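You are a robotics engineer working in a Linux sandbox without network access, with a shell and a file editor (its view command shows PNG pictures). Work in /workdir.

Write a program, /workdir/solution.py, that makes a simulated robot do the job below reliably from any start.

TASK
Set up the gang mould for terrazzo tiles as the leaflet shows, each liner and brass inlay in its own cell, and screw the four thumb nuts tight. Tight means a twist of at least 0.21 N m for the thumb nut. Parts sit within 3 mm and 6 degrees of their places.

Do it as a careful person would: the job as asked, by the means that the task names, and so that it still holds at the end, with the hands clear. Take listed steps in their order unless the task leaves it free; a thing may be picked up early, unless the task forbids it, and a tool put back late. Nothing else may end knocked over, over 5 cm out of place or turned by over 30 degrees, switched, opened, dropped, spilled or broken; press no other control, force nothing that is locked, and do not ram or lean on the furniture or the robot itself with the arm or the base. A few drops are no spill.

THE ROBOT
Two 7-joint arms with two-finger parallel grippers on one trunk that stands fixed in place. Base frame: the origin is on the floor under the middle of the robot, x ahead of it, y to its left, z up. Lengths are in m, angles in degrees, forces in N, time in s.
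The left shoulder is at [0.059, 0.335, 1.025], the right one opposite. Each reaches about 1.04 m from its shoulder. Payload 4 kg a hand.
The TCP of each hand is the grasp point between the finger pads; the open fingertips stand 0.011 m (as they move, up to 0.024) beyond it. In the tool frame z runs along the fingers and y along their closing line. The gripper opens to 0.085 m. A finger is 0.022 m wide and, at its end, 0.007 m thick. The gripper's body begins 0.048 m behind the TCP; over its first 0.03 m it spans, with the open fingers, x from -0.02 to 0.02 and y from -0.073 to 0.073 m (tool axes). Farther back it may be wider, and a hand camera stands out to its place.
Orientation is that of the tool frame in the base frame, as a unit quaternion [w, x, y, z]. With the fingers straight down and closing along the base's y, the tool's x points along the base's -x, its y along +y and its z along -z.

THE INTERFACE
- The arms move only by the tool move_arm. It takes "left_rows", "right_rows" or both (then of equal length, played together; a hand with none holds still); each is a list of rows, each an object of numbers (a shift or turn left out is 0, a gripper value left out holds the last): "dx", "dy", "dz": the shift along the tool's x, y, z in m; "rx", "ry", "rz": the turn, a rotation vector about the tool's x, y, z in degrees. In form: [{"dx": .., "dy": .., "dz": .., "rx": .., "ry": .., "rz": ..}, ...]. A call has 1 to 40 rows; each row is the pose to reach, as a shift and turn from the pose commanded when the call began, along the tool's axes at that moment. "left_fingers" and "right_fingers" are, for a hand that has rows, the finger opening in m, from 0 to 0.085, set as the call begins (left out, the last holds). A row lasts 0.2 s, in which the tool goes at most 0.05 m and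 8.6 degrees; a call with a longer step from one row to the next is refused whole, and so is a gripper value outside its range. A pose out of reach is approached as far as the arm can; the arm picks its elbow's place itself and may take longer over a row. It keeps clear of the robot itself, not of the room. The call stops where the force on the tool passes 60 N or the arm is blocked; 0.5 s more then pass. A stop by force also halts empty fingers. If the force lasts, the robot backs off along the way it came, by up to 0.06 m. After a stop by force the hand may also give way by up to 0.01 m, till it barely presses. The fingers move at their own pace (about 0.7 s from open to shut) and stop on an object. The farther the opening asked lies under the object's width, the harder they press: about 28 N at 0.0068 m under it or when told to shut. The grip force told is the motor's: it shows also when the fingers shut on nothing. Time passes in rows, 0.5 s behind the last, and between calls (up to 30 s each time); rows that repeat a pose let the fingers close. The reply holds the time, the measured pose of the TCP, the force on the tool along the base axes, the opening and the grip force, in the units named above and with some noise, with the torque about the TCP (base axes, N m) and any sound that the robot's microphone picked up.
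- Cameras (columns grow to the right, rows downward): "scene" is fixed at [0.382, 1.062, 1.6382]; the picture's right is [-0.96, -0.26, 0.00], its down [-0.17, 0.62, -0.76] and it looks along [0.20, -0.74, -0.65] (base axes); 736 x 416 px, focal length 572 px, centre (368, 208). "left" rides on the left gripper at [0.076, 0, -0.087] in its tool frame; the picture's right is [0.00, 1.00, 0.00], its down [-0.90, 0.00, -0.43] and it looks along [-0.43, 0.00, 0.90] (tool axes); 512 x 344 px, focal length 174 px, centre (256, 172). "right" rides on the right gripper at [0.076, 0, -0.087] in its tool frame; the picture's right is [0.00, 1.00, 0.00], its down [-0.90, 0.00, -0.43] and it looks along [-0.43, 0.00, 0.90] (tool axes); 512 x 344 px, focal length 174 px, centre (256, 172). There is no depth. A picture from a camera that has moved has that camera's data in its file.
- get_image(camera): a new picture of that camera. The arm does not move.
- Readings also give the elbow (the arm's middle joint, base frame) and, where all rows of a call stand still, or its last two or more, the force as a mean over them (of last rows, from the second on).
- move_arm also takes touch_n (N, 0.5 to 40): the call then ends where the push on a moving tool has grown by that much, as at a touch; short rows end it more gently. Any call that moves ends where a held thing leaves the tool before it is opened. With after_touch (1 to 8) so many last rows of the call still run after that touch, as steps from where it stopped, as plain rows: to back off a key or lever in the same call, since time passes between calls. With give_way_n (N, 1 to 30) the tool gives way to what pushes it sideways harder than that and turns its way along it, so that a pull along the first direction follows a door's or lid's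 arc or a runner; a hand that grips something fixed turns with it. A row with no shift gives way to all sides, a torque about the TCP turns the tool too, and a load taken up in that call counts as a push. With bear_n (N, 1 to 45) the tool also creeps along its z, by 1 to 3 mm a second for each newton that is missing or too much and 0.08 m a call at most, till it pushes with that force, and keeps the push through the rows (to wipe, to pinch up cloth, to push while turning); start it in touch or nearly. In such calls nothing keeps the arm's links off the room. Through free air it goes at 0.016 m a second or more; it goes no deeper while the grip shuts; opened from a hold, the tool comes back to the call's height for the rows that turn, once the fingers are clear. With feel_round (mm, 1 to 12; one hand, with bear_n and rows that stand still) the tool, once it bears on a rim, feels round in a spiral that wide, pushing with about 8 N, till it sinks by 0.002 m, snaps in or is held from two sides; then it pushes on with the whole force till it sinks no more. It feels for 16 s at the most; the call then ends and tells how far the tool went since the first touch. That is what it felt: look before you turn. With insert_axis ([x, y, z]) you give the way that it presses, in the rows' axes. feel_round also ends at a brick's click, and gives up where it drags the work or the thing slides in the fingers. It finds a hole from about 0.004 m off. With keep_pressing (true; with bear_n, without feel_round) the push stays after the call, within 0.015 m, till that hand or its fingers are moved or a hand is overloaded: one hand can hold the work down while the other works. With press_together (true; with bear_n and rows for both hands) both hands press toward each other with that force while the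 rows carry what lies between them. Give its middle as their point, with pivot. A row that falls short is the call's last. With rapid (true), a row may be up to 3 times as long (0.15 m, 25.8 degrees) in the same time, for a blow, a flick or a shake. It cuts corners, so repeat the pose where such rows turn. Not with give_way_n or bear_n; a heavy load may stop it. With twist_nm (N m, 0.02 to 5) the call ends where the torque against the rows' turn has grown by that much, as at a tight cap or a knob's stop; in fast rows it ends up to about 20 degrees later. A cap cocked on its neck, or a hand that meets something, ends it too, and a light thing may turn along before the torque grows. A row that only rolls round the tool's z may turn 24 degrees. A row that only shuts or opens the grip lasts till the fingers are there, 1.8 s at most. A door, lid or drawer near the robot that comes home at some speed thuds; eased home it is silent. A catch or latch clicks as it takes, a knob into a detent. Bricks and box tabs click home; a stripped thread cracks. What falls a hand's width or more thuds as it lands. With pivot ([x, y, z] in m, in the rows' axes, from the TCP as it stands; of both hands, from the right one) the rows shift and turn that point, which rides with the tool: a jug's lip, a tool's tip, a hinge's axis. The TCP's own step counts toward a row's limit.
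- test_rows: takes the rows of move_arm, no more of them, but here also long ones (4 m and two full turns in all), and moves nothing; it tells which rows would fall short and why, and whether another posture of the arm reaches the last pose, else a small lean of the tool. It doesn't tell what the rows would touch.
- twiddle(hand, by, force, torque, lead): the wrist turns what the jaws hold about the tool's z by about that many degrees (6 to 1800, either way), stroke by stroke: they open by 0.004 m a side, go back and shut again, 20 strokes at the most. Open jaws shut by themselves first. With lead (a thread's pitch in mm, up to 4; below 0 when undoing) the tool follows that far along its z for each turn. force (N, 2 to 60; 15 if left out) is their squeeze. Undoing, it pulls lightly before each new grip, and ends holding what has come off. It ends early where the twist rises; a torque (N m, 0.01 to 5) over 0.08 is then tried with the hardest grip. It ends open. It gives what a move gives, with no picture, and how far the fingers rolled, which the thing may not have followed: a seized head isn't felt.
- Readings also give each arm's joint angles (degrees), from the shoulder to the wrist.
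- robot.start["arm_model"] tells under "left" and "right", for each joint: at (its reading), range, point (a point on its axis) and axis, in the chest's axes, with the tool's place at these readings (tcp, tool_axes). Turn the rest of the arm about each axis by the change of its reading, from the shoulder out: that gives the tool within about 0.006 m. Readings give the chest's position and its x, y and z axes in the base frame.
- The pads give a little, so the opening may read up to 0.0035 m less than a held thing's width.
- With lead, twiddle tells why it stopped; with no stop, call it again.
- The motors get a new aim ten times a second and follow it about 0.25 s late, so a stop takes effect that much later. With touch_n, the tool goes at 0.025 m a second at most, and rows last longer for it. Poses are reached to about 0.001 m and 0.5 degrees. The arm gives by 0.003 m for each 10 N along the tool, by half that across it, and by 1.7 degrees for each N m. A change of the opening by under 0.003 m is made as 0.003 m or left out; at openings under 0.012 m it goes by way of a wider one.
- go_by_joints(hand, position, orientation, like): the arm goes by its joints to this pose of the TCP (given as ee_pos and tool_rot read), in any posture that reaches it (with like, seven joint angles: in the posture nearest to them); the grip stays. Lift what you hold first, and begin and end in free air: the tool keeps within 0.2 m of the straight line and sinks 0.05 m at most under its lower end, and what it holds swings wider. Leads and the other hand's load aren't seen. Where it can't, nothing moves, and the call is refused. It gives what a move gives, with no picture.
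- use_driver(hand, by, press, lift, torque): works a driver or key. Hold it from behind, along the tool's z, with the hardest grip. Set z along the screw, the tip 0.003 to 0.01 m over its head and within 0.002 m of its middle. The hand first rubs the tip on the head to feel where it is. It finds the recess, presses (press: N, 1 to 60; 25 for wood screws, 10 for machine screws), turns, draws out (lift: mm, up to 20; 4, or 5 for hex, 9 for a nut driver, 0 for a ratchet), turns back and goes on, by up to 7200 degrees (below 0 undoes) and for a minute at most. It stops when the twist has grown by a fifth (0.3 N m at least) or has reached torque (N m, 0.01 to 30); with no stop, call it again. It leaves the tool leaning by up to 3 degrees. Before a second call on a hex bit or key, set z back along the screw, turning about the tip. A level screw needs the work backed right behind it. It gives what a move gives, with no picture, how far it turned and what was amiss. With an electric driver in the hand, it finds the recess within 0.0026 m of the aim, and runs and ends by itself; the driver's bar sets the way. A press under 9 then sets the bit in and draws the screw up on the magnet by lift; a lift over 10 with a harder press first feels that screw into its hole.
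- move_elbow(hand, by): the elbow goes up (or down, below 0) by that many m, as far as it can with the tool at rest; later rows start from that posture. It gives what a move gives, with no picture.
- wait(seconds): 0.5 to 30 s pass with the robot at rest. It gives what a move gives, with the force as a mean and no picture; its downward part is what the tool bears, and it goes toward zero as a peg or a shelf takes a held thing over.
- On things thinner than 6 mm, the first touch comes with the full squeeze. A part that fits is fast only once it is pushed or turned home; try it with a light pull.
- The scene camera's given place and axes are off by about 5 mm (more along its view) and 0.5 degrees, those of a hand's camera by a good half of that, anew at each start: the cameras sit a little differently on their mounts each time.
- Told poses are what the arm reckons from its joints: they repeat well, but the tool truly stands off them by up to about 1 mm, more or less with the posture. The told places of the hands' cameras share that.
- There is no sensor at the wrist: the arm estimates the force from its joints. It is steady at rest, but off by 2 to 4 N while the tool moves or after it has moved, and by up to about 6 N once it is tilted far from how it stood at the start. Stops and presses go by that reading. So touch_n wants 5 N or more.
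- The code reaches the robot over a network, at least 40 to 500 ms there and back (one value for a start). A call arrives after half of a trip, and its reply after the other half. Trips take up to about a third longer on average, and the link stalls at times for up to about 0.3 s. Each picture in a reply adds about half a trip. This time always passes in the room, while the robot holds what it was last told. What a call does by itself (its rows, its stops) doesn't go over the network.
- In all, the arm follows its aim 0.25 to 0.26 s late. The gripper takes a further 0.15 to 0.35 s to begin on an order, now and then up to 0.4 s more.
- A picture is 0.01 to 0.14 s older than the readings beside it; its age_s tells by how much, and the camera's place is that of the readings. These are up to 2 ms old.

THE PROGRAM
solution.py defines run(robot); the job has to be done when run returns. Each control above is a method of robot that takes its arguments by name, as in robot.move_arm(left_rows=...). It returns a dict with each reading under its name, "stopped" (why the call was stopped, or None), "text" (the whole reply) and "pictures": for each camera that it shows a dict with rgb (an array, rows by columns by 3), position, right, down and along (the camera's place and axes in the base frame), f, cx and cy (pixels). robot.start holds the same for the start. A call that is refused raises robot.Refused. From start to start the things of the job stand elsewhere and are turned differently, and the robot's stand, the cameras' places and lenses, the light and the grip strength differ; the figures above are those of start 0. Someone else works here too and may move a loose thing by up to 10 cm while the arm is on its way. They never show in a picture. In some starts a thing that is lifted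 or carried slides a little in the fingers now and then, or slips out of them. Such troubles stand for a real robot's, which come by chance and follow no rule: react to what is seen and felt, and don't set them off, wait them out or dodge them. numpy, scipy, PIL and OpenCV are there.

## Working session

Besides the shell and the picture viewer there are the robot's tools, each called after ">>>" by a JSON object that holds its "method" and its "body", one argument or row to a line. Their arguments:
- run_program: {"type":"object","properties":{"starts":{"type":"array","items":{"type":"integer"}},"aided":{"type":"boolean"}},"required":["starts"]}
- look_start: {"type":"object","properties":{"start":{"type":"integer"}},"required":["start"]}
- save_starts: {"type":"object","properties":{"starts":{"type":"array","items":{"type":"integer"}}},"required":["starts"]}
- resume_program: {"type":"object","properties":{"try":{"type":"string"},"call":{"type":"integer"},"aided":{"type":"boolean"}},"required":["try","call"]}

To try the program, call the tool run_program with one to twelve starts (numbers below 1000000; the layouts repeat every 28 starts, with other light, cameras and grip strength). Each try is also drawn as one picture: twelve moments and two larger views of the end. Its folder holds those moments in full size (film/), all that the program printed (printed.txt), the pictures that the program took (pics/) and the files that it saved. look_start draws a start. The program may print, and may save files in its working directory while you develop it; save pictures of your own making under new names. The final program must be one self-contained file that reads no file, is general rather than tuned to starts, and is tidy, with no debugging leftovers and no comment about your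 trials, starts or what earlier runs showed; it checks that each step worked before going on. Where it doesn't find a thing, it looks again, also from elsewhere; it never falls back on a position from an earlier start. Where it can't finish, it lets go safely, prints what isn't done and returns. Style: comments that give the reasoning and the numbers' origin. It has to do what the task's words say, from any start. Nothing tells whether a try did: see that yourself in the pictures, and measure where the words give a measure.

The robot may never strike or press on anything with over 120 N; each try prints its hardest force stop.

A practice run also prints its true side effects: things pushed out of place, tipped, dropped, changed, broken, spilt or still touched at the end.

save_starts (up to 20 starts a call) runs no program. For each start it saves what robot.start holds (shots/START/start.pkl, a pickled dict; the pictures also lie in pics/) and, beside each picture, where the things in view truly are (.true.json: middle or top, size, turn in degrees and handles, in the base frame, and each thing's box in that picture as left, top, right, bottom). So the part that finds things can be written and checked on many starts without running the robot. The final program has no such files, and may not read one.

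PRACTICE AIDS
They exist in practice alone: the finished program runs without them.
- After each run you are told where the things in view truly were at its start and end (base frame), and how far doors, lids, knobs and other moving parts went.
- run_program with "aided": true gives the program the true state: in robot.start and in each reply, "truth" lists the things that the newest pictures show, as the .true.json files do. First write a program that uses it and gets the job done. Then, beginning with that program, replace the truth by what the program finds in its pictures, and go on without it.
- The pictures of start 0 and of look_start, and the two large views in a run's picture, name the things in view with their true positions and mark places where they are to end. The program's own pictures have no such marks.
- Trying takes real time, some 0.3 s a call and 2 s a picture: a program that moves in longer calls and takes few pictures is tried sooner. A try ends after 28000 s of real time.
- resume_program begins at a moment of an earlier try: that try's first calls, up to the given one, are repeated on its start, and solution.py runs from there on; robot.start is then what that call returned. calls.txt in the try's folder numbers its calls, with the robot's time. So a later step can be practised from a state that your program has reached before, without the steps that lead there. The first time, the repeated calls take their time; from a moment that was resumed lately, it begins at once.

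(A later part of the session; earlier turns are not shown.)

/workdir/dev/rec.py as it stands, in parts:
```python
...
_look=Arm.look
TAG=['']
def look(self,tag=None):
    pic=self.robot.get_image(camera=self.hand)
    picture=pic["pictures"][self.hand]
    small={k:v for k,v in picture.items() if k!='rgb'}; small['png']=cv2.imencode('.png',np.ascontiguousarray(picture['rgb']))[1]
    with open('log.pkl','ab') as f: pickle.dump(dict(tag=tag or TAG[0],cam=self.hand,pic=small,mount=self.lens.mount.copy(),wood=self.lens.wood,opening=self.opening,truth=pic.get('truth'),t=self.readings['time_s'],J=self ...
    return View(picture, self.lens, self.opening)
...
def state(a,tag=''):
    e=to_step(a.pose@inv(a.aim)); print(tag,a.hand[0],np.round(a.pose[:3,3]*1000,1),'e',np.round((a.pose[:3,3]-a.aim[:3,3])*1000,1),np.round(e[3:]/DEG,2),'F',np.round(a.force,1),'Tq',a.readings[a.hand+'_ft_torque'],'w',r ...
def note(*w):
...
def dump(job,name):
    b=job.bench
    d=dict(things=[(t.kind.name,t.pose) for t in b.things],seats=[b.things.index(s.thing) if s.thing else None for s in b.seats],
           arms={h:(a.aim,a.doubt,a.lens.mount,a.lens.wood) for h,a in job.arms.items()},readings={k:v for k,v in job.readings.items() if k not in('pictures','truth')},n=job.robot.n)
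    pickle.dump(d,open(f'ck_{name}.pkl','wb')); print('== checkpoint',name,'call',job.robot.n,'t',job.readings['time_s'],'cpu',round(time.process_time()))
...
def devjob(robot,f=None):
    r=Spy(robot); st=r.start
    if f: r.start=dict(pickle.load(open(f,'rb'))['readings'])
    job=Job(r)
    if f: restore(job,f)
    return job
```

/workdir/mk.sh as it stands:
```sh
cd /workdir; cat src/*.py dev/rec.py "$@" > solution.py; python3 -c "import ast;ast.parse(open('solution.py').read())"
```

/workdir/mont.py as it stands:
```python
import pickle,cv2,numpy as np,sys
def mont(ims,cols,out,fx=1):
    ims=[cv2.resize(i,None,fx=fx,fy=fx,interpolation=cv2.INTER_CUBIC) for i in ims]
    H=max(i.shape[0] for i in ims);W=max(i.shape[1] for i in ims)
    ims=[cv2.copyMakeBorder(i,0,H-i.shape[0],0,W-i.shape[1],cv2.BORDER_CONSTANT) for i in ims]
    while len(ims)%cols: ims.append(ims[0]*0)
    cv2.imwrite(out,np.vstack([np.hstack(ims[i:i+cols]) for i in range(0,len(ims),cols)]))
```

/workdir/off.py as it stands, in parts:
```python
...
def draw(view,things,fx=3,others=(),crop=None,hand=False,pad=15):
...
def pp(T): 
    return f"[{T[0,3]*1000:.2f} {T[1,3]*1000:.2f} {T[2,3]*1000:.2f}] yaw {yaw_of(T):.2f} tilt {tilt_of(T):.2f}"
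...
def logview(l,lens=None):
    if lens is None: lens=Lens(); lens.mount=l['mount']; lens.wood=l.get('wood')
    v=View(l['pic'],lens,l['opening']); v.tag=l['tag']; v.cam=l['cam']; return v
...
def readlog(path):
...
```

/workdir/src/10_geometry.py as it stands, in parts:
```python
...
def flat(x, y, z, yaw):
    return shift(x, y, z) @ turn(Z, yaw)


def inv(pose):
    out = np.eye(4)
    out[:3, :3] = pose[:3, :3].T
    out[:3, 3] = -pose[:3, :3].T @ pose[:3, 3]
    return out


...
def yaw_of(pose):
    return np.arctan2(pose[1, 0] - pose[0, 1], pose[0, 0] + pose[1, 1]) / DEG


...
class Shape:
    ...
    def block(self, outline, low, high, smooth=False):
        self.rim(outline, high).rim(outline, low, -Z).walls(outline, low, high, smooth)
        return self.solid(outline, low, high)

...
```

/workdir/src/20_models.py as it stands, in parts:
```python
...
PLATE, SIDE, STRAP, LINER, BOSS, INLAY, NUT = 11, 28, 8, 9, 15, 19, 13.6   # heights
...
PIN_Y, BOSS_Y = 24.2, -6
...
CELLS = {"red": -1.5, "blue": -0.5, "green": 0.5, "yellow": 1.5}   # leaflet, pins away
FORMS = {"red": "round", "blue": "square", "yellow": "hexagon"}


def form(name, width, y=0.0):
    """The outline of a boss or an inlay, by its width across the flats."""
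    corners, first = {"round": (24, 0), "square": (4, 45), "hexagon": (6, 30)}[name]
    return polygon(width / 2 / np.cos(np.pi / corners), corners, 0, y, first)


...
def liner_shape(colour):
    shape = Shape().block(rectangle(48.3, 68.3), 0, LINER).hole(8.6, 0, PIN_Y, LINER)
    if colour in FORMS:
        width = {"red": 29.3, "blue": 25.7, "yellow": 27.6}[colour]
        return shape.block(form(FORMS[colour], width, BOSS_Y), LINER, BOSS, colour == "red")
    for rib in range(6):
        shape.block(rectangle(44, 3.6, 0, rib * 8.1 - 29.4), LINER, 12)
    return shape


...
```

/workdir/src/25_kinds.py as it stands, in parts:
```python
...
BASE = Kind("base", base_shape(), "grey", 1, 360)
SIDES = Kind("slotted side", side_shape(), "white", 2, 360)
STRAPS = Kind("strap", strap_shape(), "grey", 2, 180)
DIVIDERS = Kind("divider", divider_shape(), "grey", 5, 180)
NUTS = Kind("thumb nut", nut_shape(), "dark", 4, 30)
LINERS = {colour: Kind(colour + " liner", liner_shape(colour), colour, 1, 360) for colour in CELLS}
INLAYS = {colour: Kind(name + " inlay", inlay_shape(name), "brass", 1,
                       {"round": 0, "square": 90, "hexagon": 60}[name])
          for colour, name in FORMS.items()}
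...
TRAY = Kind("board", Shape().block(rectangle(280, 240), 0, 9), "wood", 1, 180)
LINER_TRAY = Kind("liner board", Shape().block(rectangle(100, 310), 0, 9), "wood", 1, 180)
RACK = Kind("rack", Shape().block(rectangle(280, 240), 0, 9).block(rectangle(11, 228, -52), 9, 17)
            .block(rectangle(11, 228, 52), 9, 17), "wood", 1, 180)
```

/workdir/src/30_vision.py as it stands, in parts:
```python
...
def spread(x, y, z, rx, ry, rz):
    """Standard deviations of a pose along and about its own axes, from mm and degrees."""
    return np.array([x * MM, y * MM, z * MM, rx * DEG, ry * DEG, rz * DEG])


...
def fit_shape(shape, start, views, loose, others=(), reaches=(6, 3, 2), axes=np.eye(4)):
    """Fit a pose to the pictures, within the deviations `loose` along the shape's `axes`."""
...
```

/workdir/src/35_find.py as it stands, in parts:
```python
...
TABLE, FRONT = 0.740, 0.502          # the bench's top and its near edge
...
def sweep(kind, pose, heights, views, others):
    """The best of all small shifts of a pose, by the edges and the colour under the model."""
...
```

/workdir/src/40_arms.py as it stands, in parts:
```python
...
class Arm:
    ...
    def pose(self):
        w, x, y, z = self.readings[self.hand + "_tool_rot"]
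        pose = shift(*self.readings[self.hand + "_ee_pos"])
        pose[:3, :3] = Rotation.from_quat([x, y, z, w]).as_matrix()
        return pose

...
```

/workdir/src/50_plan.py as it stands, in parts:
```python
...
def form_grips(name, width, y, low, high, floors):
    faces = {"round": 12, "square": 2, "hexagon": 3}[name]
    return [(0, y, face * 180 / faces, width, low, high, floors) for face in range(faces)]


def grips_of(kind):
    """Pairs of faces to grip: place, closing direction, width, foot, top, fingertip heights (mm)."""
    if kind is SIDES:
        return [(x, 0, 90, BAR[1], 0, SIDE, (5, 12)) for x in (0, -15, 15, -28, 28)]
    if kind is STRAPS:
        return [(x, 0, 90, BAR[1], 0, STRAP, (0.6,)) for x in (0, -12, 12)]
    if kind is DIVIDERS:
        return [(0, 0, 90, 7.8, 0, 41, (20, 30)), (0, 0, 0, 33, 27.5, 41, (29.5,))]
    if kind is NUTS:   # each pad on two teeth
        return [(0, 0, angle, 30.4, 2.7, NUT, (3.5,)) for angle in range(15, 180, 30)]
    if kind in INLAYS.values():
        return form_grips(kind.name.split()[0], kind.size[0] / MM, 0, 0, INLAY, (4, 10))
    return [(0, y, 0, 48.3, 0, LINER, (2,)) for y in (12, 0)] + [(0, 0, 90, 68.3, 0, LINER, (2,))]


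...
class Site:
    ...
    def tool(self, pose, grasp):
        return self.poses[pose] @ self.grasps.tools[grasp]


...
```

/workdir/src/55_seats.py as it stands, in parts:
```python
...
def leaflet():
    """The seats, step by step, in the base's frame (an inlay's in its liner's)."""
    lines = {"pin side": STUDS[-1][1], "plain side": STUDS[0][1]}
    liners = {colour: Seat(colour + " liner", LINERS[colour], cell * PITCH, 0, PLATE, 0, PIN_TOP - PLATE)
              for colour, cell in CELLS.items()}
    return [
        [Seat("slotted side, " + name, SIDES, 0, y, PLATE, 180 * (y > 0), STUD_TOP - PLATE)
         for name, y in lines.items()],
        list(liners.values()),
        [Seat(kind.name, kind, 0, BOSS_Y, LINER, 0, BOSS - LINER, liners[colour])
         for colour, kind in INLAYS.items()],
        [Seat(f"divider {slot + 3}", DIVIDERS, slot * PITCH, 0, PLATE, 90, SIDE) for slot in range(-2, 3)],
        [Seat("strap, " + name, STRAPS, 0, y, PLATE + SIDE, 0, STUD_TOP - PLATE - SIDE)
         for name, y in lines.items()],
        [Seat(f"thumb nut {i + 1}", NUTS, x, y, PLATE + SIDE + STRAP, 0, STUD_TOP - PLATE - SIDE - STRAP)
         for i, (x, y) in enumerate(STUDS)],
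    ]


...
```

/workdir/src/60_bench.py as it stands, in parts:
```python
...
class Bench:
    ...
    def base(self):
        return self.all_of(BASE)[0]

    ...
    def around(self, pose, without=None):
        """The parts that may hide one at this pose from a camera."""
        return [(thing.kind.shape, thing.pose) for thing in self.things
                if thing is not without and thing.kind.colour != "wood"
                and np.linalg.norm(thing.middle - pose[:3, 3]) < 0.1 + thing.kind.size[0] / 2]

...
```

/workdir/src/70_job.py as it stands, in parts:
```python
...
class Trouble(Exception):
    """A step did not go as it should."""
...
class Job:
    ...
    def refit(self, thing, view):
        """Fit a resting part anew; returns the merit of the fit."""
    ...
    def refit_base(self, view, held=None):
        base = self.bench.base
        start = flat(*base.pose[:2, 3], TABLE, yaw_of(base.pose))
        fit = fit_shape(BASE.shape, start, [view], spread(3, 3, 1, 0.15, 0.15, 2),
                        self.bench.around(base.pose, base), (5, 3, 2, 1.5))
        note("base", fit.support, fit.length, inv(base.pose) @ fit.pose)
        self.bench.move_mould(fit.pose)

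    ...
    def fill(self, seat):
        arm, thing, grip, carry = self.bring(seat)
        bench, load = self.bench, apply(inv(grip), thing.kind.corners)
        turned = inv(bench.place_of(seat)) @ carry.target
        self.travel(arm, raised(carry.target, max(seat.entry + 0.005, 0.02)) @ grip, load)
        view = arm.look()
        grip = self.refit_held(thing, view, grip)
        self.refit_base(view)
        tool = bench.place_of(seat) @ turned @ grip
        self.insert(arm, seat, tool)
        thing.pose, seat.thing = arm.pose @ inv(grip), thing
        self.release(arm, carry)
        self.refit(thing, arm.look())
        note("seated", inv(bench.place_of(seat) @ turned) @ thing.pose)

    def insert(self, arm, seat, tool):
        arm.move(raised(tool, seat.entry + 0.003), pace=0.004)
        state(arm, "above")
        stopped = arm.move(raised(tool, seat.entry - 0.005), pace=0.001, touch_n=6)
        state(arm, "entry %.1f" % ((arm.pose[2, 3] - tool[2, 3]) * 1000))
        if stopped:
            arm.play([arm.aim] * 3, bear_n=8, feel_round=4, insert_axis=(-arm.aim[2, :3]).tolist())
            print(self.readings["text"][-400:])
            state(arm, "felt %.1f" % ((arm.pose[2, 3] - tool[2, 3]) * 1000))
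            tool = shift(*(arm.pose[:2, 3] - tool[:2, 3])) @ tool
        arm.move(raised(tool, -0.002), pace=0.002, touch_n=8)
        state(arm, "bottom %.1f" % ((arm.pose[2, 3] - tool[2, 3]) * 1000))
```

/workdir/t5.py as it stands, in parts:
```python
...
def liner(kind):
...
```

View /workdir/v/a.png

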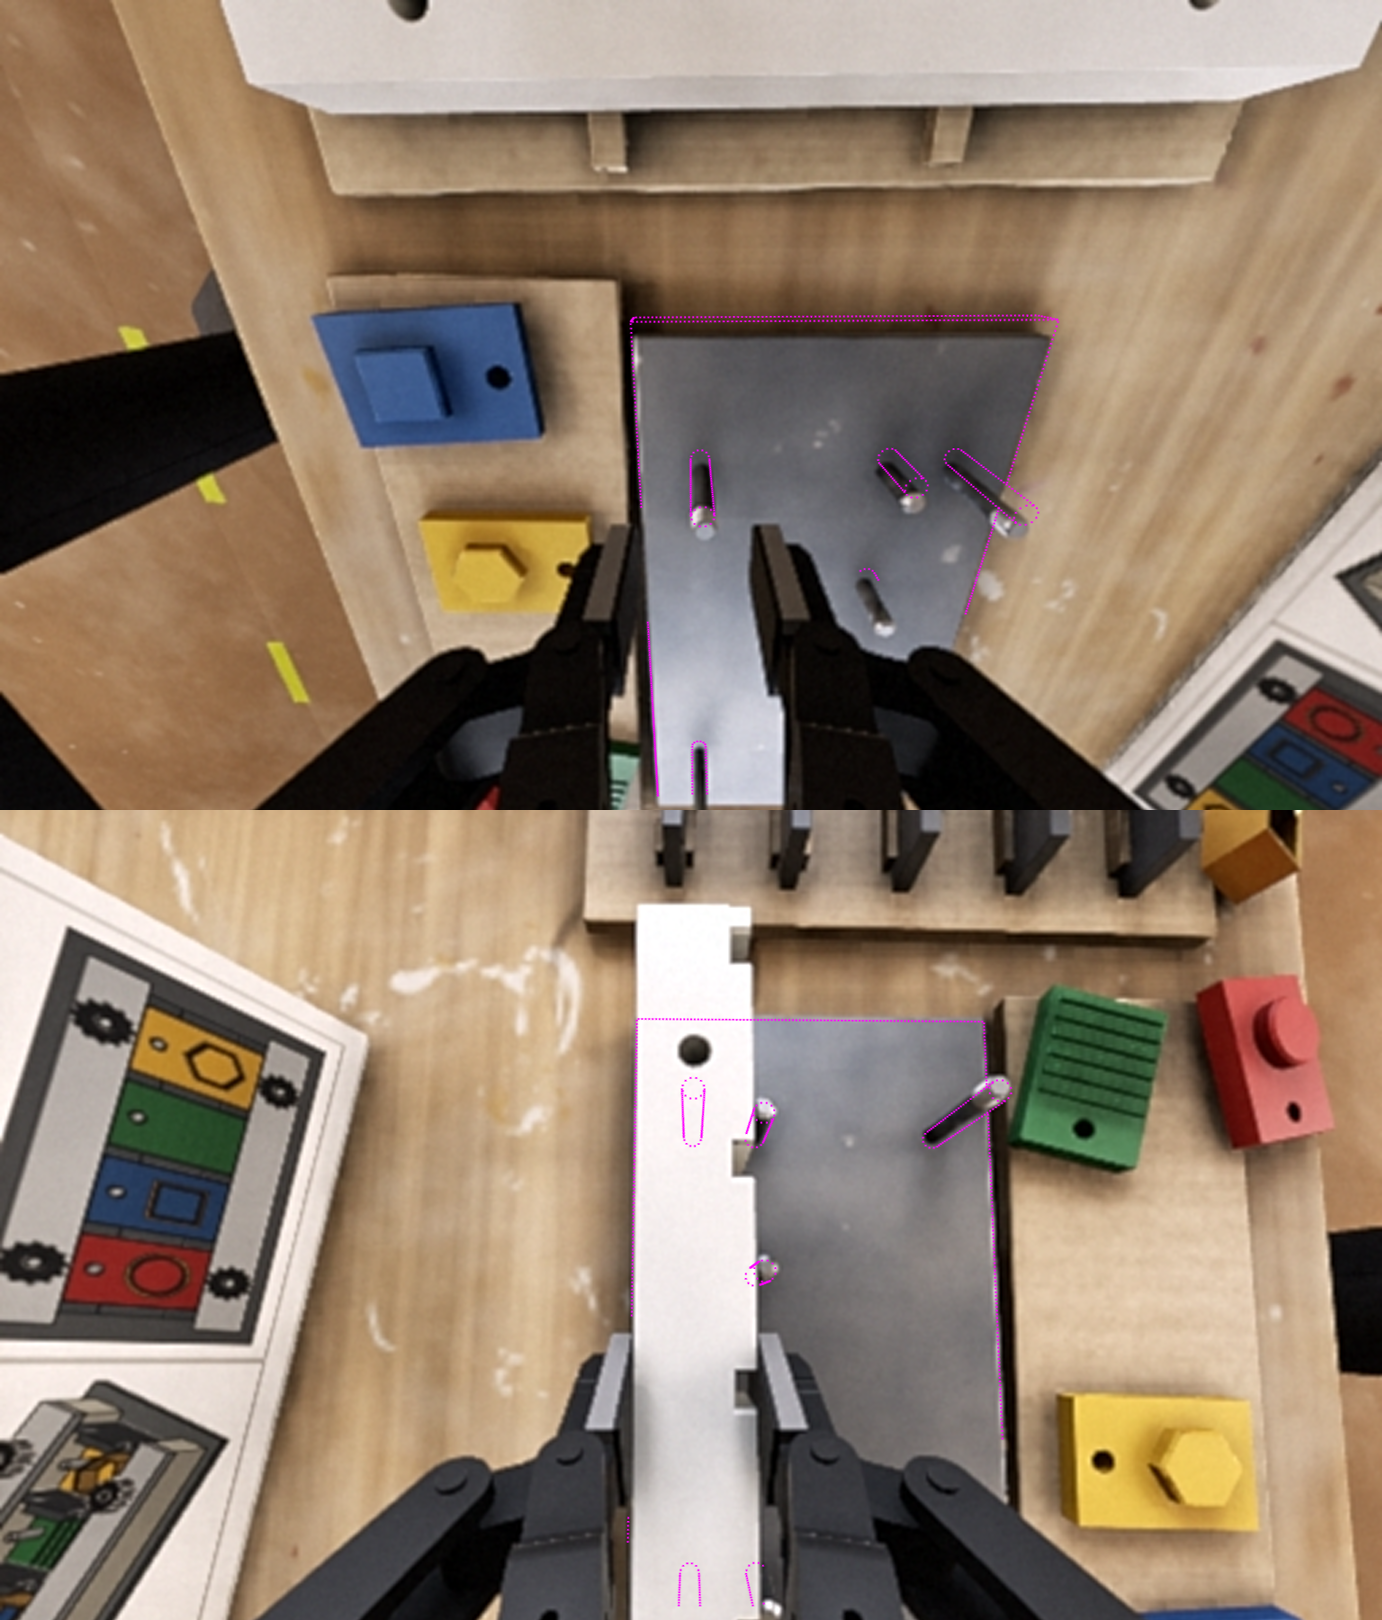

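```bash
cd /workdir; python3 - <<'E'
s=open('src/70_job.py').read()
s=s.replace('''        start = flat(*base.pose[:2, 3], TABLE, yaw_of(base.pose))
        fit = fit_shape(BASE.shape, start, [view], spread(3, 3, 1, 0.15, 0.15, 2),
                        self.bench.around(base.pose, base), (5, 3, 2, 1.5))
''','''        others = self.bench.around(base.pose, base)
        start = sweep(BASE, flat(*base.pose[:2, 3], TABLE, yaw_of(base.pose)), [0.0], [view], others)[1]
        fit = fit_shape(BASE.shape, start, [view], spread(3, 3, 1, 0.15, 0.15, 2), others, (4, 3, 2, 1.5))
''')
s=s.replace('''            print(self.readings["text"][-400:])
''','''            print([l for l in self.readings["text"].split("\\n") if "touch" in l or "felt" in l])
''')
s=s.replace('''        self.insert(arm, seat, tool)
''','''        if not self.insert(arm, seat, tool):
            raise Trouble("x")
''')
s+='''        return abs(arm.pose[2, 3] - tool[2, 3]) < 0.004
'''
open('src/70_job.py','w').write(s)
s=open('dev/rec.py').read()
s=s.replace("a.readings['stopped'] or ''","(a.readings['stopped'] or '')[:70].replace('stopped in row','').replace('the force on the tool changed by as much as was','TOUCH')")
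s=s.replace("    with open('log.pkl','ab') as f: pickle.dump(dict(","    with open('log.pkl','ab') as f: pickle.dump(dict(things=[(t.kind.name,t.pose) for t in JOB[0].bench.things] if JOB else [],")
s=s.replace("TAG=['']","TAG=['']; JOB=[]").replace("    job=Job(r)\n","    job=Job(r); JOB.append(job)\n")
open('dev/rec.py','w').write(s)
E
cat > dev/e7.py <<'E'
def run(robot):
    job=devjob(robot,'/workdir/runs/011_start0/ck_base.pkl')
    job.refit_base(job.arms['left'].look())
    try:
        for i,seat in enumerate(job.bench.seats[:6]):
            job.fill(seat); dump(job,i)
    except Trouble as e: print(e)
E
bash mk.sh dev/e7.py
```

```text
(no output)
```

>>> {"method": "resume_program", "body": {
  "try": "011_start0",
  "call": 54
}}

```text
start 0: the program ran to its end; ended at 374 s after 107 calls; force stops 0; side effects: none; picture: runs/012_start0/film.png
truly, at the start (base frame, m): gang mould base middle [0.754, 0.025, 0.767], turned -89.0 degrees; slotted side middle [0.689, 0.262, 0.771], turned 2.0 degrees; clamp strap middle [0.684, 0.434, 0.761], turned 2.0 degrees; slotted side middle [0.688, 0.319, 0.771], turned 2.0 degrees; clamp strap middle [0.686, 0.377, 0.761], turned 2.0 degrees; divider middle [0.585, -0.195, 0.77], turned -90.0 degrees; divider middle [0.635, -0.195, 0.77], turned -90.0 degrees; divider middle [0.685, -0.195, 0.77], turned -90.0 degrees; divider middle [0.735, -0.195, 0.77], turned -90.0 degrees; divider middle [0.785, -0.195, 0.77], turned -90.0 degrees; round inlay middle [0.765, -0.284, 0.758], turned -90.0 degrees; red liner middle [0.531, -0.081, 0.755], turned 14.0 degrees; square inlay middle [0.536, -0.179, 0.755], turned -13.0 degrees; blue liner middle [0.574, 0.166, 0.756], turned -86.0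 degrees; green liner middle [0.61, -0.07, 0.755], turned -14.0 degrees; hexagon inlay middle [0.814, -0.287, 0.758], turned -91.0 degrees
truly, at the end (base frame, m): gang mould base middle [0.722, 0.043, 0.767], turned -89.0 degrees; slotted side middle [0.672, 0.042, 0.765], turned -89.0 degrees; clamp strap middle [0.684, 0.434, 0.761], turned 2.0 degrees; slotted side middle [0.773, 0.043, 0.765], turned 91.0 degrees; clamp strap middle [0.686, 0.377, 0.761], turned 2.0 degrees; divider middle [0.585, -0.195, 0.77], turned -90.0 degrees; divider middle [0.635, -0.195, 0.77], turned -90.0 degrees; divider middle [0.685, -0.195, 0.77], turned -90.0 degrees; divider middle [0.735, -0.195, 0.77], turned -90.0 degrees; divider middle [0.785, -0.195, 0.77], turned -90.0 degrees; round inlay middle [0.765, -0.284, 0.758], turned -90.0 degrees; red liner middle [0.721, 0.13, 0.758], turned -91.0 degrees; square inlay middle [0.536, -0.179, 0.755], turned -13.0 degrees; blue liner middle [0.722, 0.071, 0.758], turned -89.0 degrees; green liner middle [0.723, 0.015, 0.757], turned -92.0 degrees; hexagon inlay middle [0.814, -0.287, 0.758], turned -91.0 degrees
71.4 796.2] e [0.1 0.1 0.3] [ 0.22 -0.13 -0.16] F [0.4 0.  1.6] Tq [0.12, 0.04, 0.07] w 48.4 27.5 t 298.7  
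bottom 0.3 l [721.4  71.  775.5] e [ 0.2 -0.2  1.7] [ 0.14 -0.03 -0.07] F [-0.2  0.6  5.6] Tq [-0.03, -0.04, 0.17] w 48.4 27.6 t 302.2  
  refit blue liner 0.56 [ 0.11 -3.39  0.17  0.   -0.    0.37]
  seated [ 0.28 -3.1   0.46  0.07  0.17  0.27]
== checkpoint 3 call 131 t 305.8 cpu 16
  plan green liner left True 3.81 10.0 48.3 4.0 1.6
  refit green liner 0.56 [-0.68  1.01 -2.71  0.    0.   -0.15]
gripped l [611.9 -60.  773.2] e [-0.  -0.   0.3] [-0.17  0.06  0.07] F [1.8 0.7 2.1] Tq [-0.13, 0.16, 0.17] w 48.4 27.1 t 319.3  
  held 0.51 1418.43 [ 0.68 -0.   -1.61 -0.13  1.18  0.34]
  base 0.49 816.82 [-0.07  0.11 -0.05  0.2  -0.12 -0.12]
above l [733.8  13.3 806.7] e [-0.1 -0.1  0.1] [-0.06  0.24  0.04] F [ 1.2 -0.4  1.1] Tq [-0.12, 0.14, 0.29] w 48.4 28.7 t 325.7  
entry 23.8 l [734.   13.1 801.8] e [0. 0. 0.] [0. 0. 0.] F [-0.6  0.2  2.8] Tq [-0.02, -0.1, 0.2] w 48.4 27.9 t 328.6  9 (left hand): the force on the tool changed by as much 
['the left tool went since the first touch: [-0.0009, 0.0001, -0.0256]']
felt -1.9 l [733.   13.3 776.1] e [0. 0. 0.] [0. 0. 0.] F [-1.6  1.9  6.1] Tq [-0.31, -0.05, 0.05] w 48.4 27.8 t 334.0  3 (left hand): it sank and bears again, or is held from 
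bottom -1.6 l [733.4  13.4 776.4] e [0.2 0.  0.2] [-0.04 -0.13  0.08] F [1.1 2.  2.7] Tq [-0.48, -0.1, 0.14] w 48.4 27.8 t 335.3  
  refit green liner 0.49 [ 0.11  0.97  1.13 -0.    0.    0.46]
  seated [ 0.22  0.51 -0.56  0.26 -0.09  0.63]
== checkpoint 4 call 146 t 339.4 cpu 17
  plan yellow liner right True 3.13 5.0 48.3 6.0 1.6
  refit yellow liner 0.57 [-1.05  0.42 -0.48 -0.   -0.    0.02]
gripped r [601.6  84.  773.3] e [ 0.2  0.2 -0.3] [ 0.21 -0.12 -0.27] F [ 0.3 -1.1  0.6] Tq [0.18, 0.08, 0.17] w 48.4 27.7 t 357.7  
  held 0.58 487.85 [ 0.47  0.02  0.77  0.11 -0.4  -0.02]
  base 0.54 833.04 [-0.7  -0.04 -0.52  0.06 -0.26  0.22]
above r [736.1 -43.3 803.8] e [ 0.1  0.3 -0.1] [ 0.02 -0.13 -0.17] F [-1.8 -1.9  0.1] Tq [0.18, -0.1, 0.21] w 48.4 27.4 t 363.0  
entry 21.1 r [735.8 -43.8 796.5] e [-0.2 -0.   0.4] [ 0.03 -0.12 -0.16] F [-0.4 -2.7 -0.4] Tq [0.41, 0.07, 0.2] w 48.4 27.7 t 365.7  
bottom -0.1 r [735.8 -43.6 775.3] e [-0.2  0.1  1.4] [ 0.19 -0.11  0.19] F [-0.7 -2.6  3. ] Tq [0.35, 0.02, 0.25] w 48.4 28.6 t 369.2  
  refit yellow liner 0.58 [ 0.37  1.6   0.32 -0.   -0.   -0.2 ]
  seated [0.18 1.46 0.23 0.17 0.24 0.05]
== checkpoint 5 call 161 t 373.1 cpu 18
```

```bash
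cd /workdir; cut -c1-170 runs/012_start0/printed.txt | head -52
```

```text
  base 0.53 830.08 [ 5.93 -0.14 -0.18 -0.    0.   -0.02]
  plan slotted side, pin side left False 0.57 -5.0 30.0 6.0 6.0
  refit slotted side 0.7 [ 1.6   0.69  1.81 -0.   -0.04 -0.01]
gripped l [689.2 318.8 789.7] e [-0.1  0.1  0.7] [-0.04 -0.14 -0.08] F [ 0.  -0.5  2.9] Tq [-0.04, -0.25, 0.15] w 30.0 28.0 t 148.1  
  held 0.76 540.31 [ 0.28  0.06 -1.96  0.08  0.02  0.  ]
set down l [712.1  43.6 783.8] e [ 0.4 -0.3  1. ] [ 0.05 -0.06  0.23] F [ 0.4 -0.4  0.7] Tq [-0.15, -0.01, 0.21] w 30.0 27.4 t 159.1  
  plan slotted side, pin side left True 2.44 30.0 30.0 6.0 6.0
  refit slotted side 0.75 [ 0.11  0.17  2.33  0.   -0.01  0.39]
gripped l [711.   48.4 786. ] e [-0.  -0.3  0.1] [ 0.22 -0.13  0.03] F [-3.  -2.8  0.9] Tq [0.21, -0.43, 0.31] w 30.0 28.1 t 182.6  
  held 0.81 541.99 [ 0.11  0.03 -1.22 -0.    0.35 -0.13]
  base 0.72 545.54 [ 2.01 -0.42 -1.55 -0.01  0.08 -0.07]
above l [771.4  48.  830.1] e [0.2 0.  0.1] [ 0.17 -0.03 -0.08] F [-1.9 -1.5  0.2] Tq [0.24, -0.36, 0.23] w 30.0 28.3 t 187.2  
entry 46.9 l [771.7  47.9 829.9] e [0. 0. 0.] [0. 0. 0.] F [-1.5 -1.8  2.7] Tq [0.23, -0.39, 0.23] w 30.0 28.2 t 189.4  7 (left hand): the force on the tool changed by as
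['the left tool went since the first touch: [0.0007, 0.0029, -0.045]']
felt 2.0 l [772.4  51.  785. ] e [0. 0. 0.] [0. 0. 0.] F [-2.4 -0.6  3.9] Tq [0.4, -0.67, 0.17] w 30.0 27.7 t 197.2  3 (left hand): it sank and bears again, or is held fr
bottom 2.6 l [773.   50.  785.6] e [0. 0. 0.] [0. 0. 0.] F [-3.8 -0.2  6.1] Tq [-0.39, -0.26, 0.35] w 30.0 27.7 t 198.7  
  refit slotted side 0.73 [ 0.56  0.6   0.97  0.   -0.02  0.04]
  seated [ 2.08 -1.3   3.63  0.07  0.83 -0.02]
== checkpoint 0 call 87 t 203.6 cpu 14
  plan slotted side, plain side left True 0.38 -0.0 30.0 6.0 6.0
  refit slotted side 0.71 [ 0.86  0.79  0.84 -0.   -0.06 -0.01]
gripped l [689.5 261.9 787.2] e [0.  0.2 0.2] [-0.15 -0.04  0.06] F [ 1.2 -0.6  2.8] Tq [0.06, 0.02, 0.15] w 30.0 27.6 t 220.7  
  held 0.74 518.09 [-0.34  0.04 -1.31  0.07 -0.5  -0.19]
  base 0.43 304.81 [-0.65  1.04 -0.13 -0.   -0.02  0.  ]
above l [671.4  41.5 828. ] e [-0.2  0.1  0.3] [ 0.01  0.14 -0.15] F [ 1.  -2.4 -1. ] Tq [0.33, 0.14, 0.17] w 30.0 28.0 t 227.3  
entry 38.7 l [672.3  41.3 819.2] e [ 0.3 -0.  -0.2] [-0.07  0.09 -0.05] F [ 0.1 -0.1  0.1] Tq [0.03, 0.03, 0.03] w 30.0 27.8 t 230.2  
bottom 0.7 l [672.8  41.3 781.2] e [0.7 0.  1.9] [-0.28  0.1  -0.11] F [ 0.4 -0.4  5.3] Tq [-0.2, -0.06, 0.26] w 30.0 27.5 t 235.6  
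  refit slotted side 0.71 [-0.06 -1.16  1.11 -0.   -0.04  0.11]
  seated [ 0.22 -0.27  1.86 -0.12 -0.44 -0.02]
== checkpoint 1 call 102 t 239.4 cpu 15
  plan red liner left True 2.15 -10.0 48.3 6.0 6.0
  refit red liner 0.45 [-5.21 -3.04 -1.72  2.26  3.76  1.61]
gripped l [528.5 -88.3 774.5] e [ 0.  -0.3  0.3] [ 0.03 -0.01 -0.04] F [ 2.  -0.5  1.7] Tq [-0.06, 0.32, 0.28] w 48.4 28.2 t 251.2  
  held 0.46 483.69 [ 3.53  0.02 -2.77 -0.08 -1.9  -0.2 ]
  base 0.51 1201.65 [-0.52 -0.42  0.11  0.24 -0.01 -0.3 ]
above l [713.4 129.1 805.6] e [-0.4 -0.3 -0.4] [-0.12  0.2  -0.05] F [0.9 0.3 0.5] Tq [-0.17, 0.04, 0.06] w 48.4 27.4 t 258.4  
entry 20.3 l [714.2 129.7 798.1] e [ 0.1  0.2 -0.1] [-0.13  0.2  -0.04] F [ 1.3 -0.8  1.7] Tq [-0.07, 0.36, 0.09] w 48.4 28.0 t 261.1  
bottom 1.1 l [714.3 129.3 778.9] e [ 0.2 -0.1  2.2] [ 0.03 -0.04 -0.02] F [-1.4  0.7  6.1] Tq [0.05, 0.25, 0.02] w 48.4 27.5 t 264.7  
  refit red liner 0.42 [ 0.05 -2.59  0.28 -0.    0.   -0.25]
  seated [ 0.22 -2.26  1.42  0.08  0.06 -0.28]
== checkpoint 2 call 116 t 269.1 cpu 15
  plan blue liner left True 3.33 5.0 48.3 6.0 1.6
  refit blue liner 0.58 [-0.85  0.83 -0.94  0.   -0.   -0.12]
gripped l [573.8 165.6 773. ] e [ 0.4 -0.1  0.5] [0.11 0.08 0.11] F [ 0.6 -0.6  1.7] Tq [0.04, -0.08, 0.14] w 48.4 27.9 t 290.5  
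  held 0.52 516.69 [-0.6  -0.02  0.76  0.06 -0.83 -0.25]
  base 0.5 918.19 [ 0.14  1.01  0.67 -0.34  0.19  0.14]
above l [720.9  71.3 803.4] e [-0.1  0.1 -0.3] [ 0.21 -0.14 -0.15] F [ 0.2 -0.3  1. ] Tq [0.05, -0.01, 0.03] w 48.4 28.1 t 296.0  
entry 21.0 l [721.2  71.4 796.2] e [0.1 0.1 0.3] [ 0.22 -0.13 -0.16] F [0.4 0.  1.6] Tq [0.12, 0.04, 0.07] w 48.4 27.5 t 298.7  
bottom 0.3 l [721.4  71.  775.5] e [ 0.2 -0.2  1.7] [ 0.14 -0.03 -0.07] F [-0.2  0.6  5.6] Tq [-0.03, -0.04, 0.17] w 48.4 27.6 t 302.2  
  refit blue liner 0.56 [ 0.11 -3.39  0.17  0.   -0.    0.37]
  seated [ 0.28 -3.1   0.46  0.07  0.17  0.27]
== checkpoint 3 call 131 t 305.8 cpu 16
```

View /workdir/runs/012_start0/film.png

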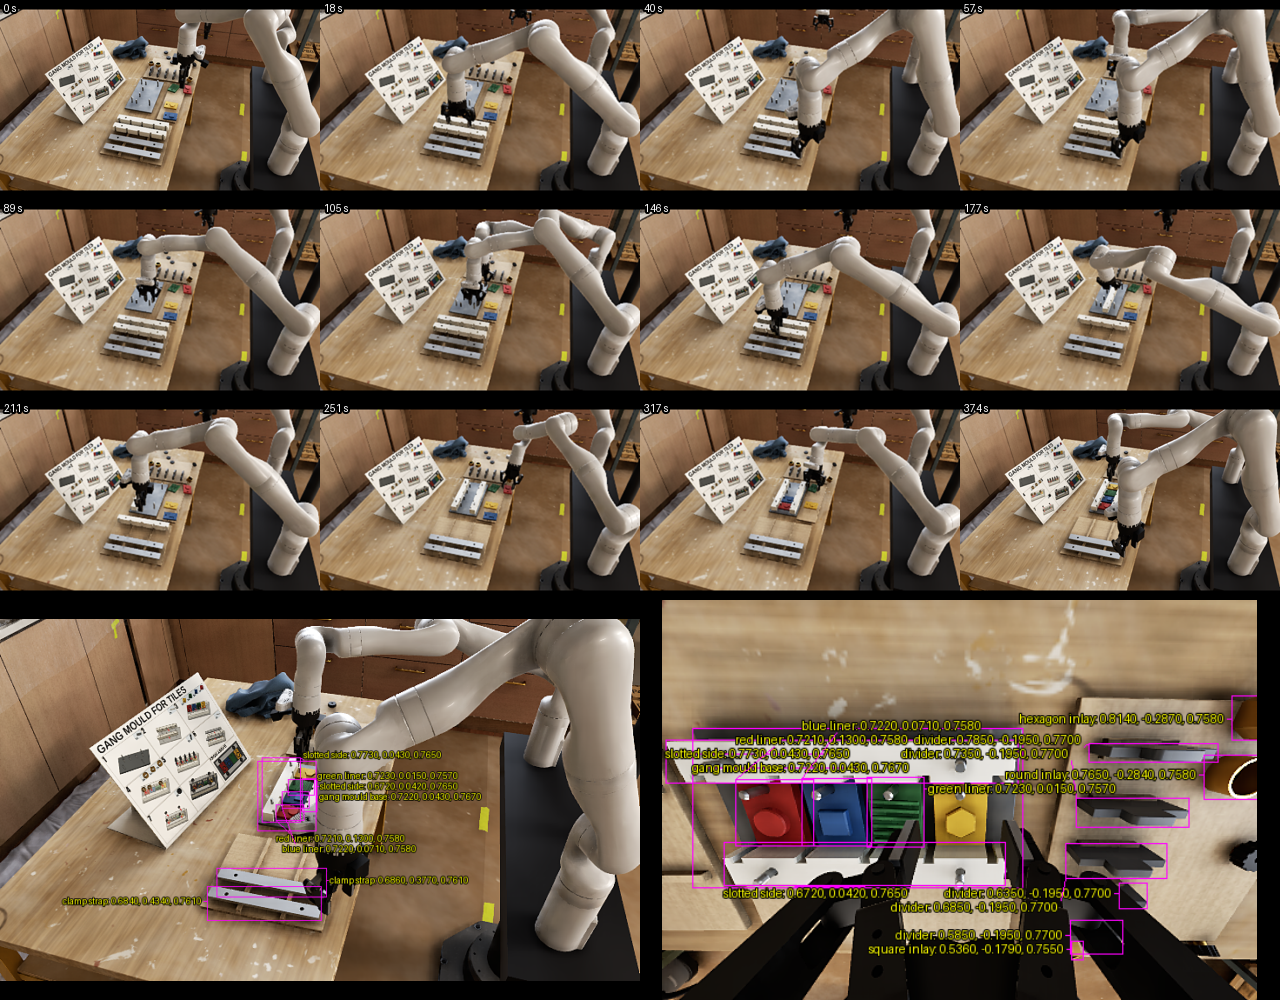

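```bash
cd /workdir; cat >> off.py <<'E'
ALLK={k.name:k for k in [BASE,SIDES,STRAPS,DIVIDERS,NUTS,TRAY,LINER_TRAY,RACK,*LINERS.values(),*INLAYS.values()]}
def rlog(n): return readlog(glob.glob(f'/workdir/runs/{n}*/log.pkl')[0])
def world(l,boards=False): return [(ALLK[n].shape,p) for n,p in l['things'] if boards or ALLK[n].colour!='wood']
E
cat > t18.py <<'E'
from off import *
L=rlog('012'); print([(i,l['n']) for i,l in enumerate(L)])
v=logview(L[4]); b=L[5]['things'][0][1]
side=[p for n,p in L[4]['things'] if n=='slotted side']; side=min(side,key=lambda p:abs(p[1,3]-.04))
grip=inv(side)@L[3]['aim']
T=flat(.7716,.0413,.74+.06,91)
T=sweep(SIDES,T,[-.002,0,.002],[v],())[1]; f=fit_shape(SIDES.shape,T,[v],spread(2,2,2,.3,2,1)); print(pp(f.pose),f.support,pp(b))
im=draw(v,[(BASE.shape,b),(SIDES.shape,f.pose)],fx=5)
cv2.imwrite('v/a.png',im[100:1400,1050:1950])
E
python3 t18.py
```

```text
[(0, 55), (1, 62), (2, 67), (3, 75), (4, 80), (5, 87), (6, 91), (7, 96), (8, 102), (9, 105), (10, 110), (11, 116), (12, 120), (13, 125), (14, 131), (15, 134), (16, 139), (17, 146), (18, 150), (19, 155), (20, 161)]
[771.37 43.20 799.91] yaw 91.13 tilt 0.36 0.80469818480519 [721.03 41.26 739.96] yaw -88.84 tilt 0.06
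```

View /workdir/v/a.png

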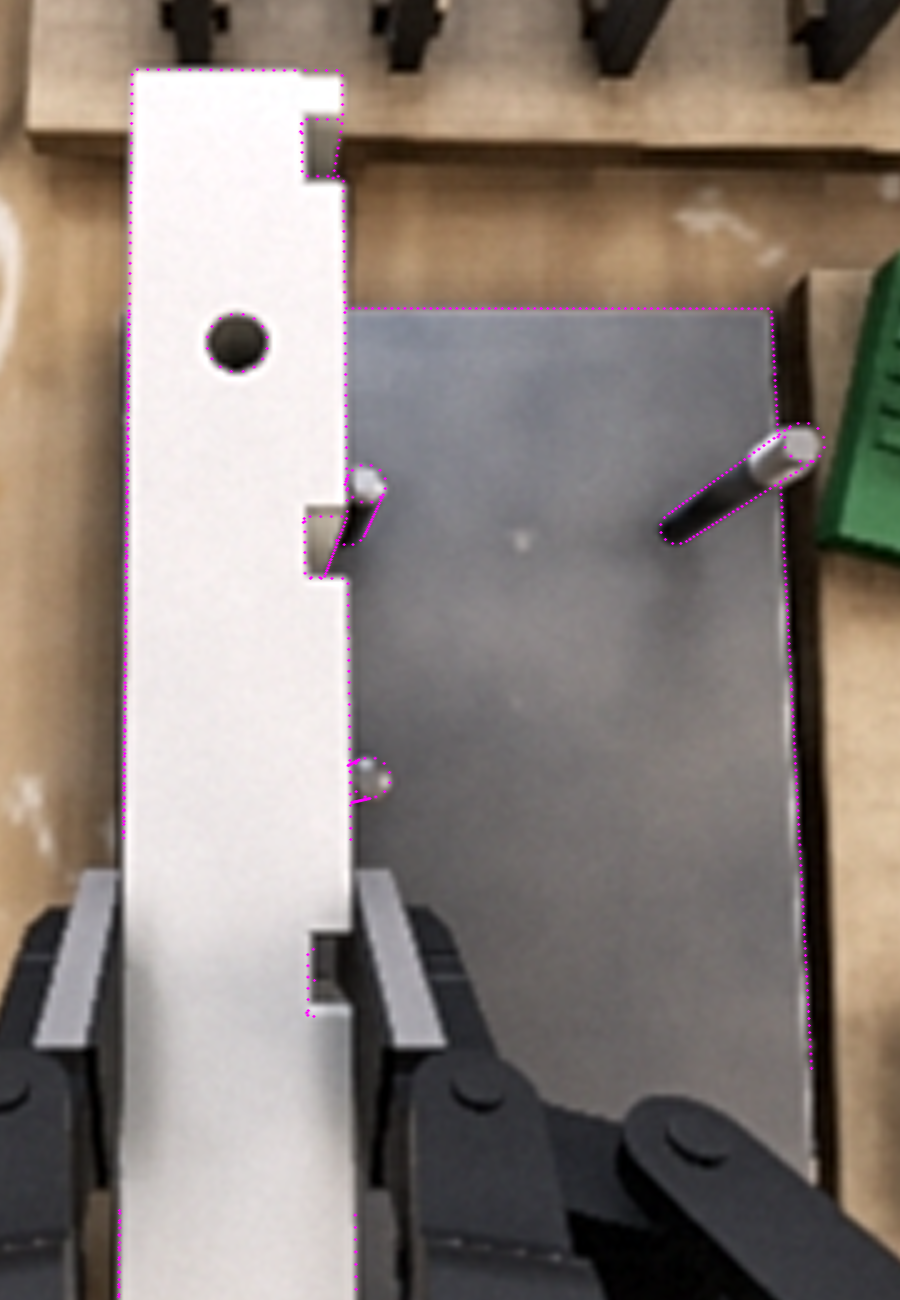

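```bash
cd /workdir; python3 - <<'E'
s=open('src/50_plan.py').read()
s=s.replace('''    return [(0, y, 0, 48.3, 0, LINER, (2,)) for y in (12, 0)] + [(0, 0, 90, 68.3, 0, LINER, (2,))]
''','''    # A liner. Fingers hardly fit between two of them, so there it is held by its boss.
    colour = kind.colour
    boss = form_grips(FORMS[colour], BOSSES[colour], BOSS_Y, LINER, BOSS, (LINER + 1,)) if colour in FORMS else []
    return [(0, y, 0, 48.3, 0, LINER, (2,)) for y in (12, 0)] + [(0, 0, 90, 68.3, 0, LINER, (2,))] + boss
''')
open('src/50_plan.py','w').write(s)
s=open('src/20_models.py').read()
s=s.replace('''        width = {"red": 29.3, "blue": 25.7, "yellow": 27.6}[colour]
        return shape.block(form(FORMS[colour], width, BOSS_Y)''','''        return shape.block(form(FORMS[colour], BOSSES[colour], BOSS_Y)''')
s=s.replace('''"yellow": "hexagon"}
''','''"yellow": "hexagon"}
BOSSES = {"red": 29.3, "blue": 25.7, "yellow": 27.6}   # widths across the flats
''')
open('src/20_models.py','w').write(s)
s=open('src/55_seats.py').read()
s=s.replace("        list(liners.values()),\n",'''        # Green has no boss to hold it by, so it comes first, while it has no neighbours.
        [liners[colour] for colour in ("green", "red", "blue", "yellow")],
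''')
open('src/55_seats.py','w').write(s)
s=open('src/70_job.py').read()
s=s.replace('''        self.refit_base(view)
        tool = bench''','''        self.refit_base(view)
        if seat.on:
            self.refit(seat.on.thing, view)
        tool = bench''')
open('src/70_job.py','w').write(s)
E
cat > dev/e7.py <<'E'
def run(robot):
    job=devjob(robot,'/workdir/runs/012_start0/ck_1.pkl')
    try:
        for i,seat in list(enumerate(job.bench.seats))[2:16]:
            job.fill(seat); dump(job,i)
    except Trouble as e: print(e)
    print('\n'*40)
E
bash mk.sh dev/e7.py
```

```text
(no output)
```

>>> {"method": "resume_program", "body": {
  "try": "012_start0",
  "call": 102
}}

```text
start 0: the program crashed; ended at 636 s after 178 calls; force stops 0; side effects: none; picture: runs/013_start0/film.png
truly, at the start (base frame, m): gang mould base middle [0.754, 0.025, 0.767], turned -89.0 degrees; slotted side middle [0.689, 0.262, 0.771], turned 2.0 degrees; clamp strap middle [0.684, 0.434, 0.761], turned 2.0 degrees; slotted side middle [0.688, 0.319, 0.771], turned 2.0 degrees; clamp strap middle [0.686, 0.377, 0.761], turned 2.0 degrees; divider middle [0.585, -0.195, 0.77], turned -90.0 degrees; divider middle [0.635, -0.195, 0.77], turned -90.0 degrees; divider middle [0.685, -0.195, 0.77], turned -90.0 degrees; divider middle [0.735, -0.195, 0.77], turned -90.0 degrees; divider middle [0.785, -0.195, 0.77], turned -90.0 degrees; round inlay middle [0.765, -0.284, 0.758], turned -90.0 degrees; red liner middle [0.531, -0.081, 0.755], turned 14.0 degrees; square inlay middle [0.536, -0.179, 0.755], turned -13.0 degrees; blue liner middle [0.574, 0.166, 0.756], turned -86.0 degrees; green liner middle [0.61, -0.07, 0.755], turned -14.0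 degrees; hexagon inlay middle [0.814, -0.287, 0.758], turned -91.0 degrees
truly, at the end (base frame, m): gang mould base middle [0.722, 0.043, 0.767], turned -89.0 degrees; slotted side middle [0.672, 0.042, 0.765], turned -89.0 degrees; clamp strap middle [0.684, 0.434, 0.761], turned 2.0 degrees; slotted side middle [0.773, 0.044, 0.765], turned 91.0 degrees; clamp strap middle [0.686, 0.377, 0.761], turned 2.0 degrees; divider middle [0.72, 0.159, 0.772], turned -179.0 degrees; divider middle [0.721, 0.101, 0.772], turned -179.0 degrees; divider middle [0.721, 0.043, 0.772], turned -179.0 degrees; divider middle [0.723, -0.015, 0.772], turned -179.0 degrees; divider middle [0.725, -0.073, 0.772], turned 1.0 degrees; round inlay middle [0.72, 0.13, 0.773], turned -103.0 degrees; red liner middle [0.721, 0.129, 0.758], turned -89.0 degrees; square inlay middle [0.713, 0.071, 0.769], turned 2.0 degrees; blue liner middle [0.721, 0.072, 0.758], turned -88.0 degrees; green liner middle [0.723, 0.013, 0.757], turned -89.0 degrees; hexagon inlay middle [0.716, -0.044, 0.769], turned -89.0 degrees
 0.83 10.0 7.8 6.0 6.0
  refit divider 0.51 [-0.56  0.42 -0.42  0.   -0.    0.41]
gripped r [ 735.1 -196.9  804.2] e [ 0.3 -0.1  0.1] [ 0.11  0.04 -0.05] F [-0.  -1.9  0.1] Tq [0.11, -0.12, 0.27] w 8.0 27.8 t 589.5  
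  held 0.64 124.91 [-0.63  0.11 -0.51 -0.03  0.85 -0.01]
  base 0.59 684.11 [-0.33  0.25  0.77  0.14 -0.12  0.26]
above r [720.8 -14.6 839.6] e [0.3 0.3 0.5] [ 0.03 -0.   -0.04] F [-0.6 -1.8 -0.7] Tq [0.07, -0.09, 0.07] w 8.0 27.9 t 596.4  
entry 22.7 r [720.2 -15.4 830.5] e [-0.1 -0.3 -0.2] [ 0.05  0.09 -0.05] F [-0.1 -2.   0.8] Tq [0.2, 0.08, 0.29] w 8.0 27.7 t 599.3  
bottom -1.0 r [720.5 -14.5 806.8] e [0.2 0.3 0.7] [ 0.03  0.17 -0.05] F [-0.2 -2.8  2.4] Tq [0.28, -0.03, 0.2] w 8.0 28.1 t 603.0  
  refit divider 0.66 [-0.09 -0.48 -0.57  0.    0.    0.01]
  seated [-0.1   0.04 -1.62  0.07  0.23 -0.05]
== checkpoint 12 call 266 t 606.2 cpu 8
  plan divider 5 right True 0.84 10.0 33.0 6.0 6.0
  refit divider 0.33 [-1.24 -0.2  -0.43 -0.    0.   -0.12]
gripped r [ 782.8 -194.5  802.5] e [0.1 0.2 0.3] [-0.09  0.09 -0.06] F [ 0.3 -2.   0.6] Tq [0.33, 0.11, 0.28] w 34.0 28.6 t 617.9  
  held 0.51 245.44 [ 0.78 -0.01  1.02 -0.01 -0.58  0.02]
  base 0.66 171.34 [-0.92 -0.55 -1.47 -0.13  0.08 -0.02]
above r [724.3 -73.8 834. ] e [-0.2 -0.1 -0.3] [-0.18  0.05  0.15] F [ 0.4 -2.2 -0.6] Tq [0.27, -0.04, 0.07] w 34.0 27.8 t 624.8  
entry 23.6 r [724.7 -73.6 827.1] e [0.1 0.  0.4] [-0.2   0.04  0.16] F [ 0.  -2.  -0.4] Tq [0.17, 0.07, 0.05] w 34.0 27.4 t 627.5  
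bottom 0.9 r [724.8 -73.8 804.4] e [ 0.2 -0.1  2.1] [-0.2   0.04  0.16] F [-1.9 -2.2  4.3] Tq [0.1, -0.19, 0.15] w 34.0 27.9 t 631.2  
  refit divider 0.22 [ 0.12  4.7  -0.07 -0.   -0.    0.58]
  seated [-0.07  5.1   0.84  0.25 -0.07  0.79]
== checkpoint 13 call 280 t 635.0 cpu 9
Traceback (most recent call last):
  File "solution.py", line 1632, in run
    job.fill(seat); dump(job,i)
    ~~~~~~~~^^^^^^
  File "solution.py", line 1549, in fill
    arm, thing, grip, carry = self.bring(seat)
                              ~~~~~~~~~~^^^^^^
  File "solution.py", line 1541, in bring
    note("plan", seat.name, carry.hand, direct, carry.cost, twist_and_lean(carry.grip)[1][1], carry.width * 1000,
                            ^^^^^^^^^^
AttributeError: 'NoneType' object has no attribute 'hand'
```

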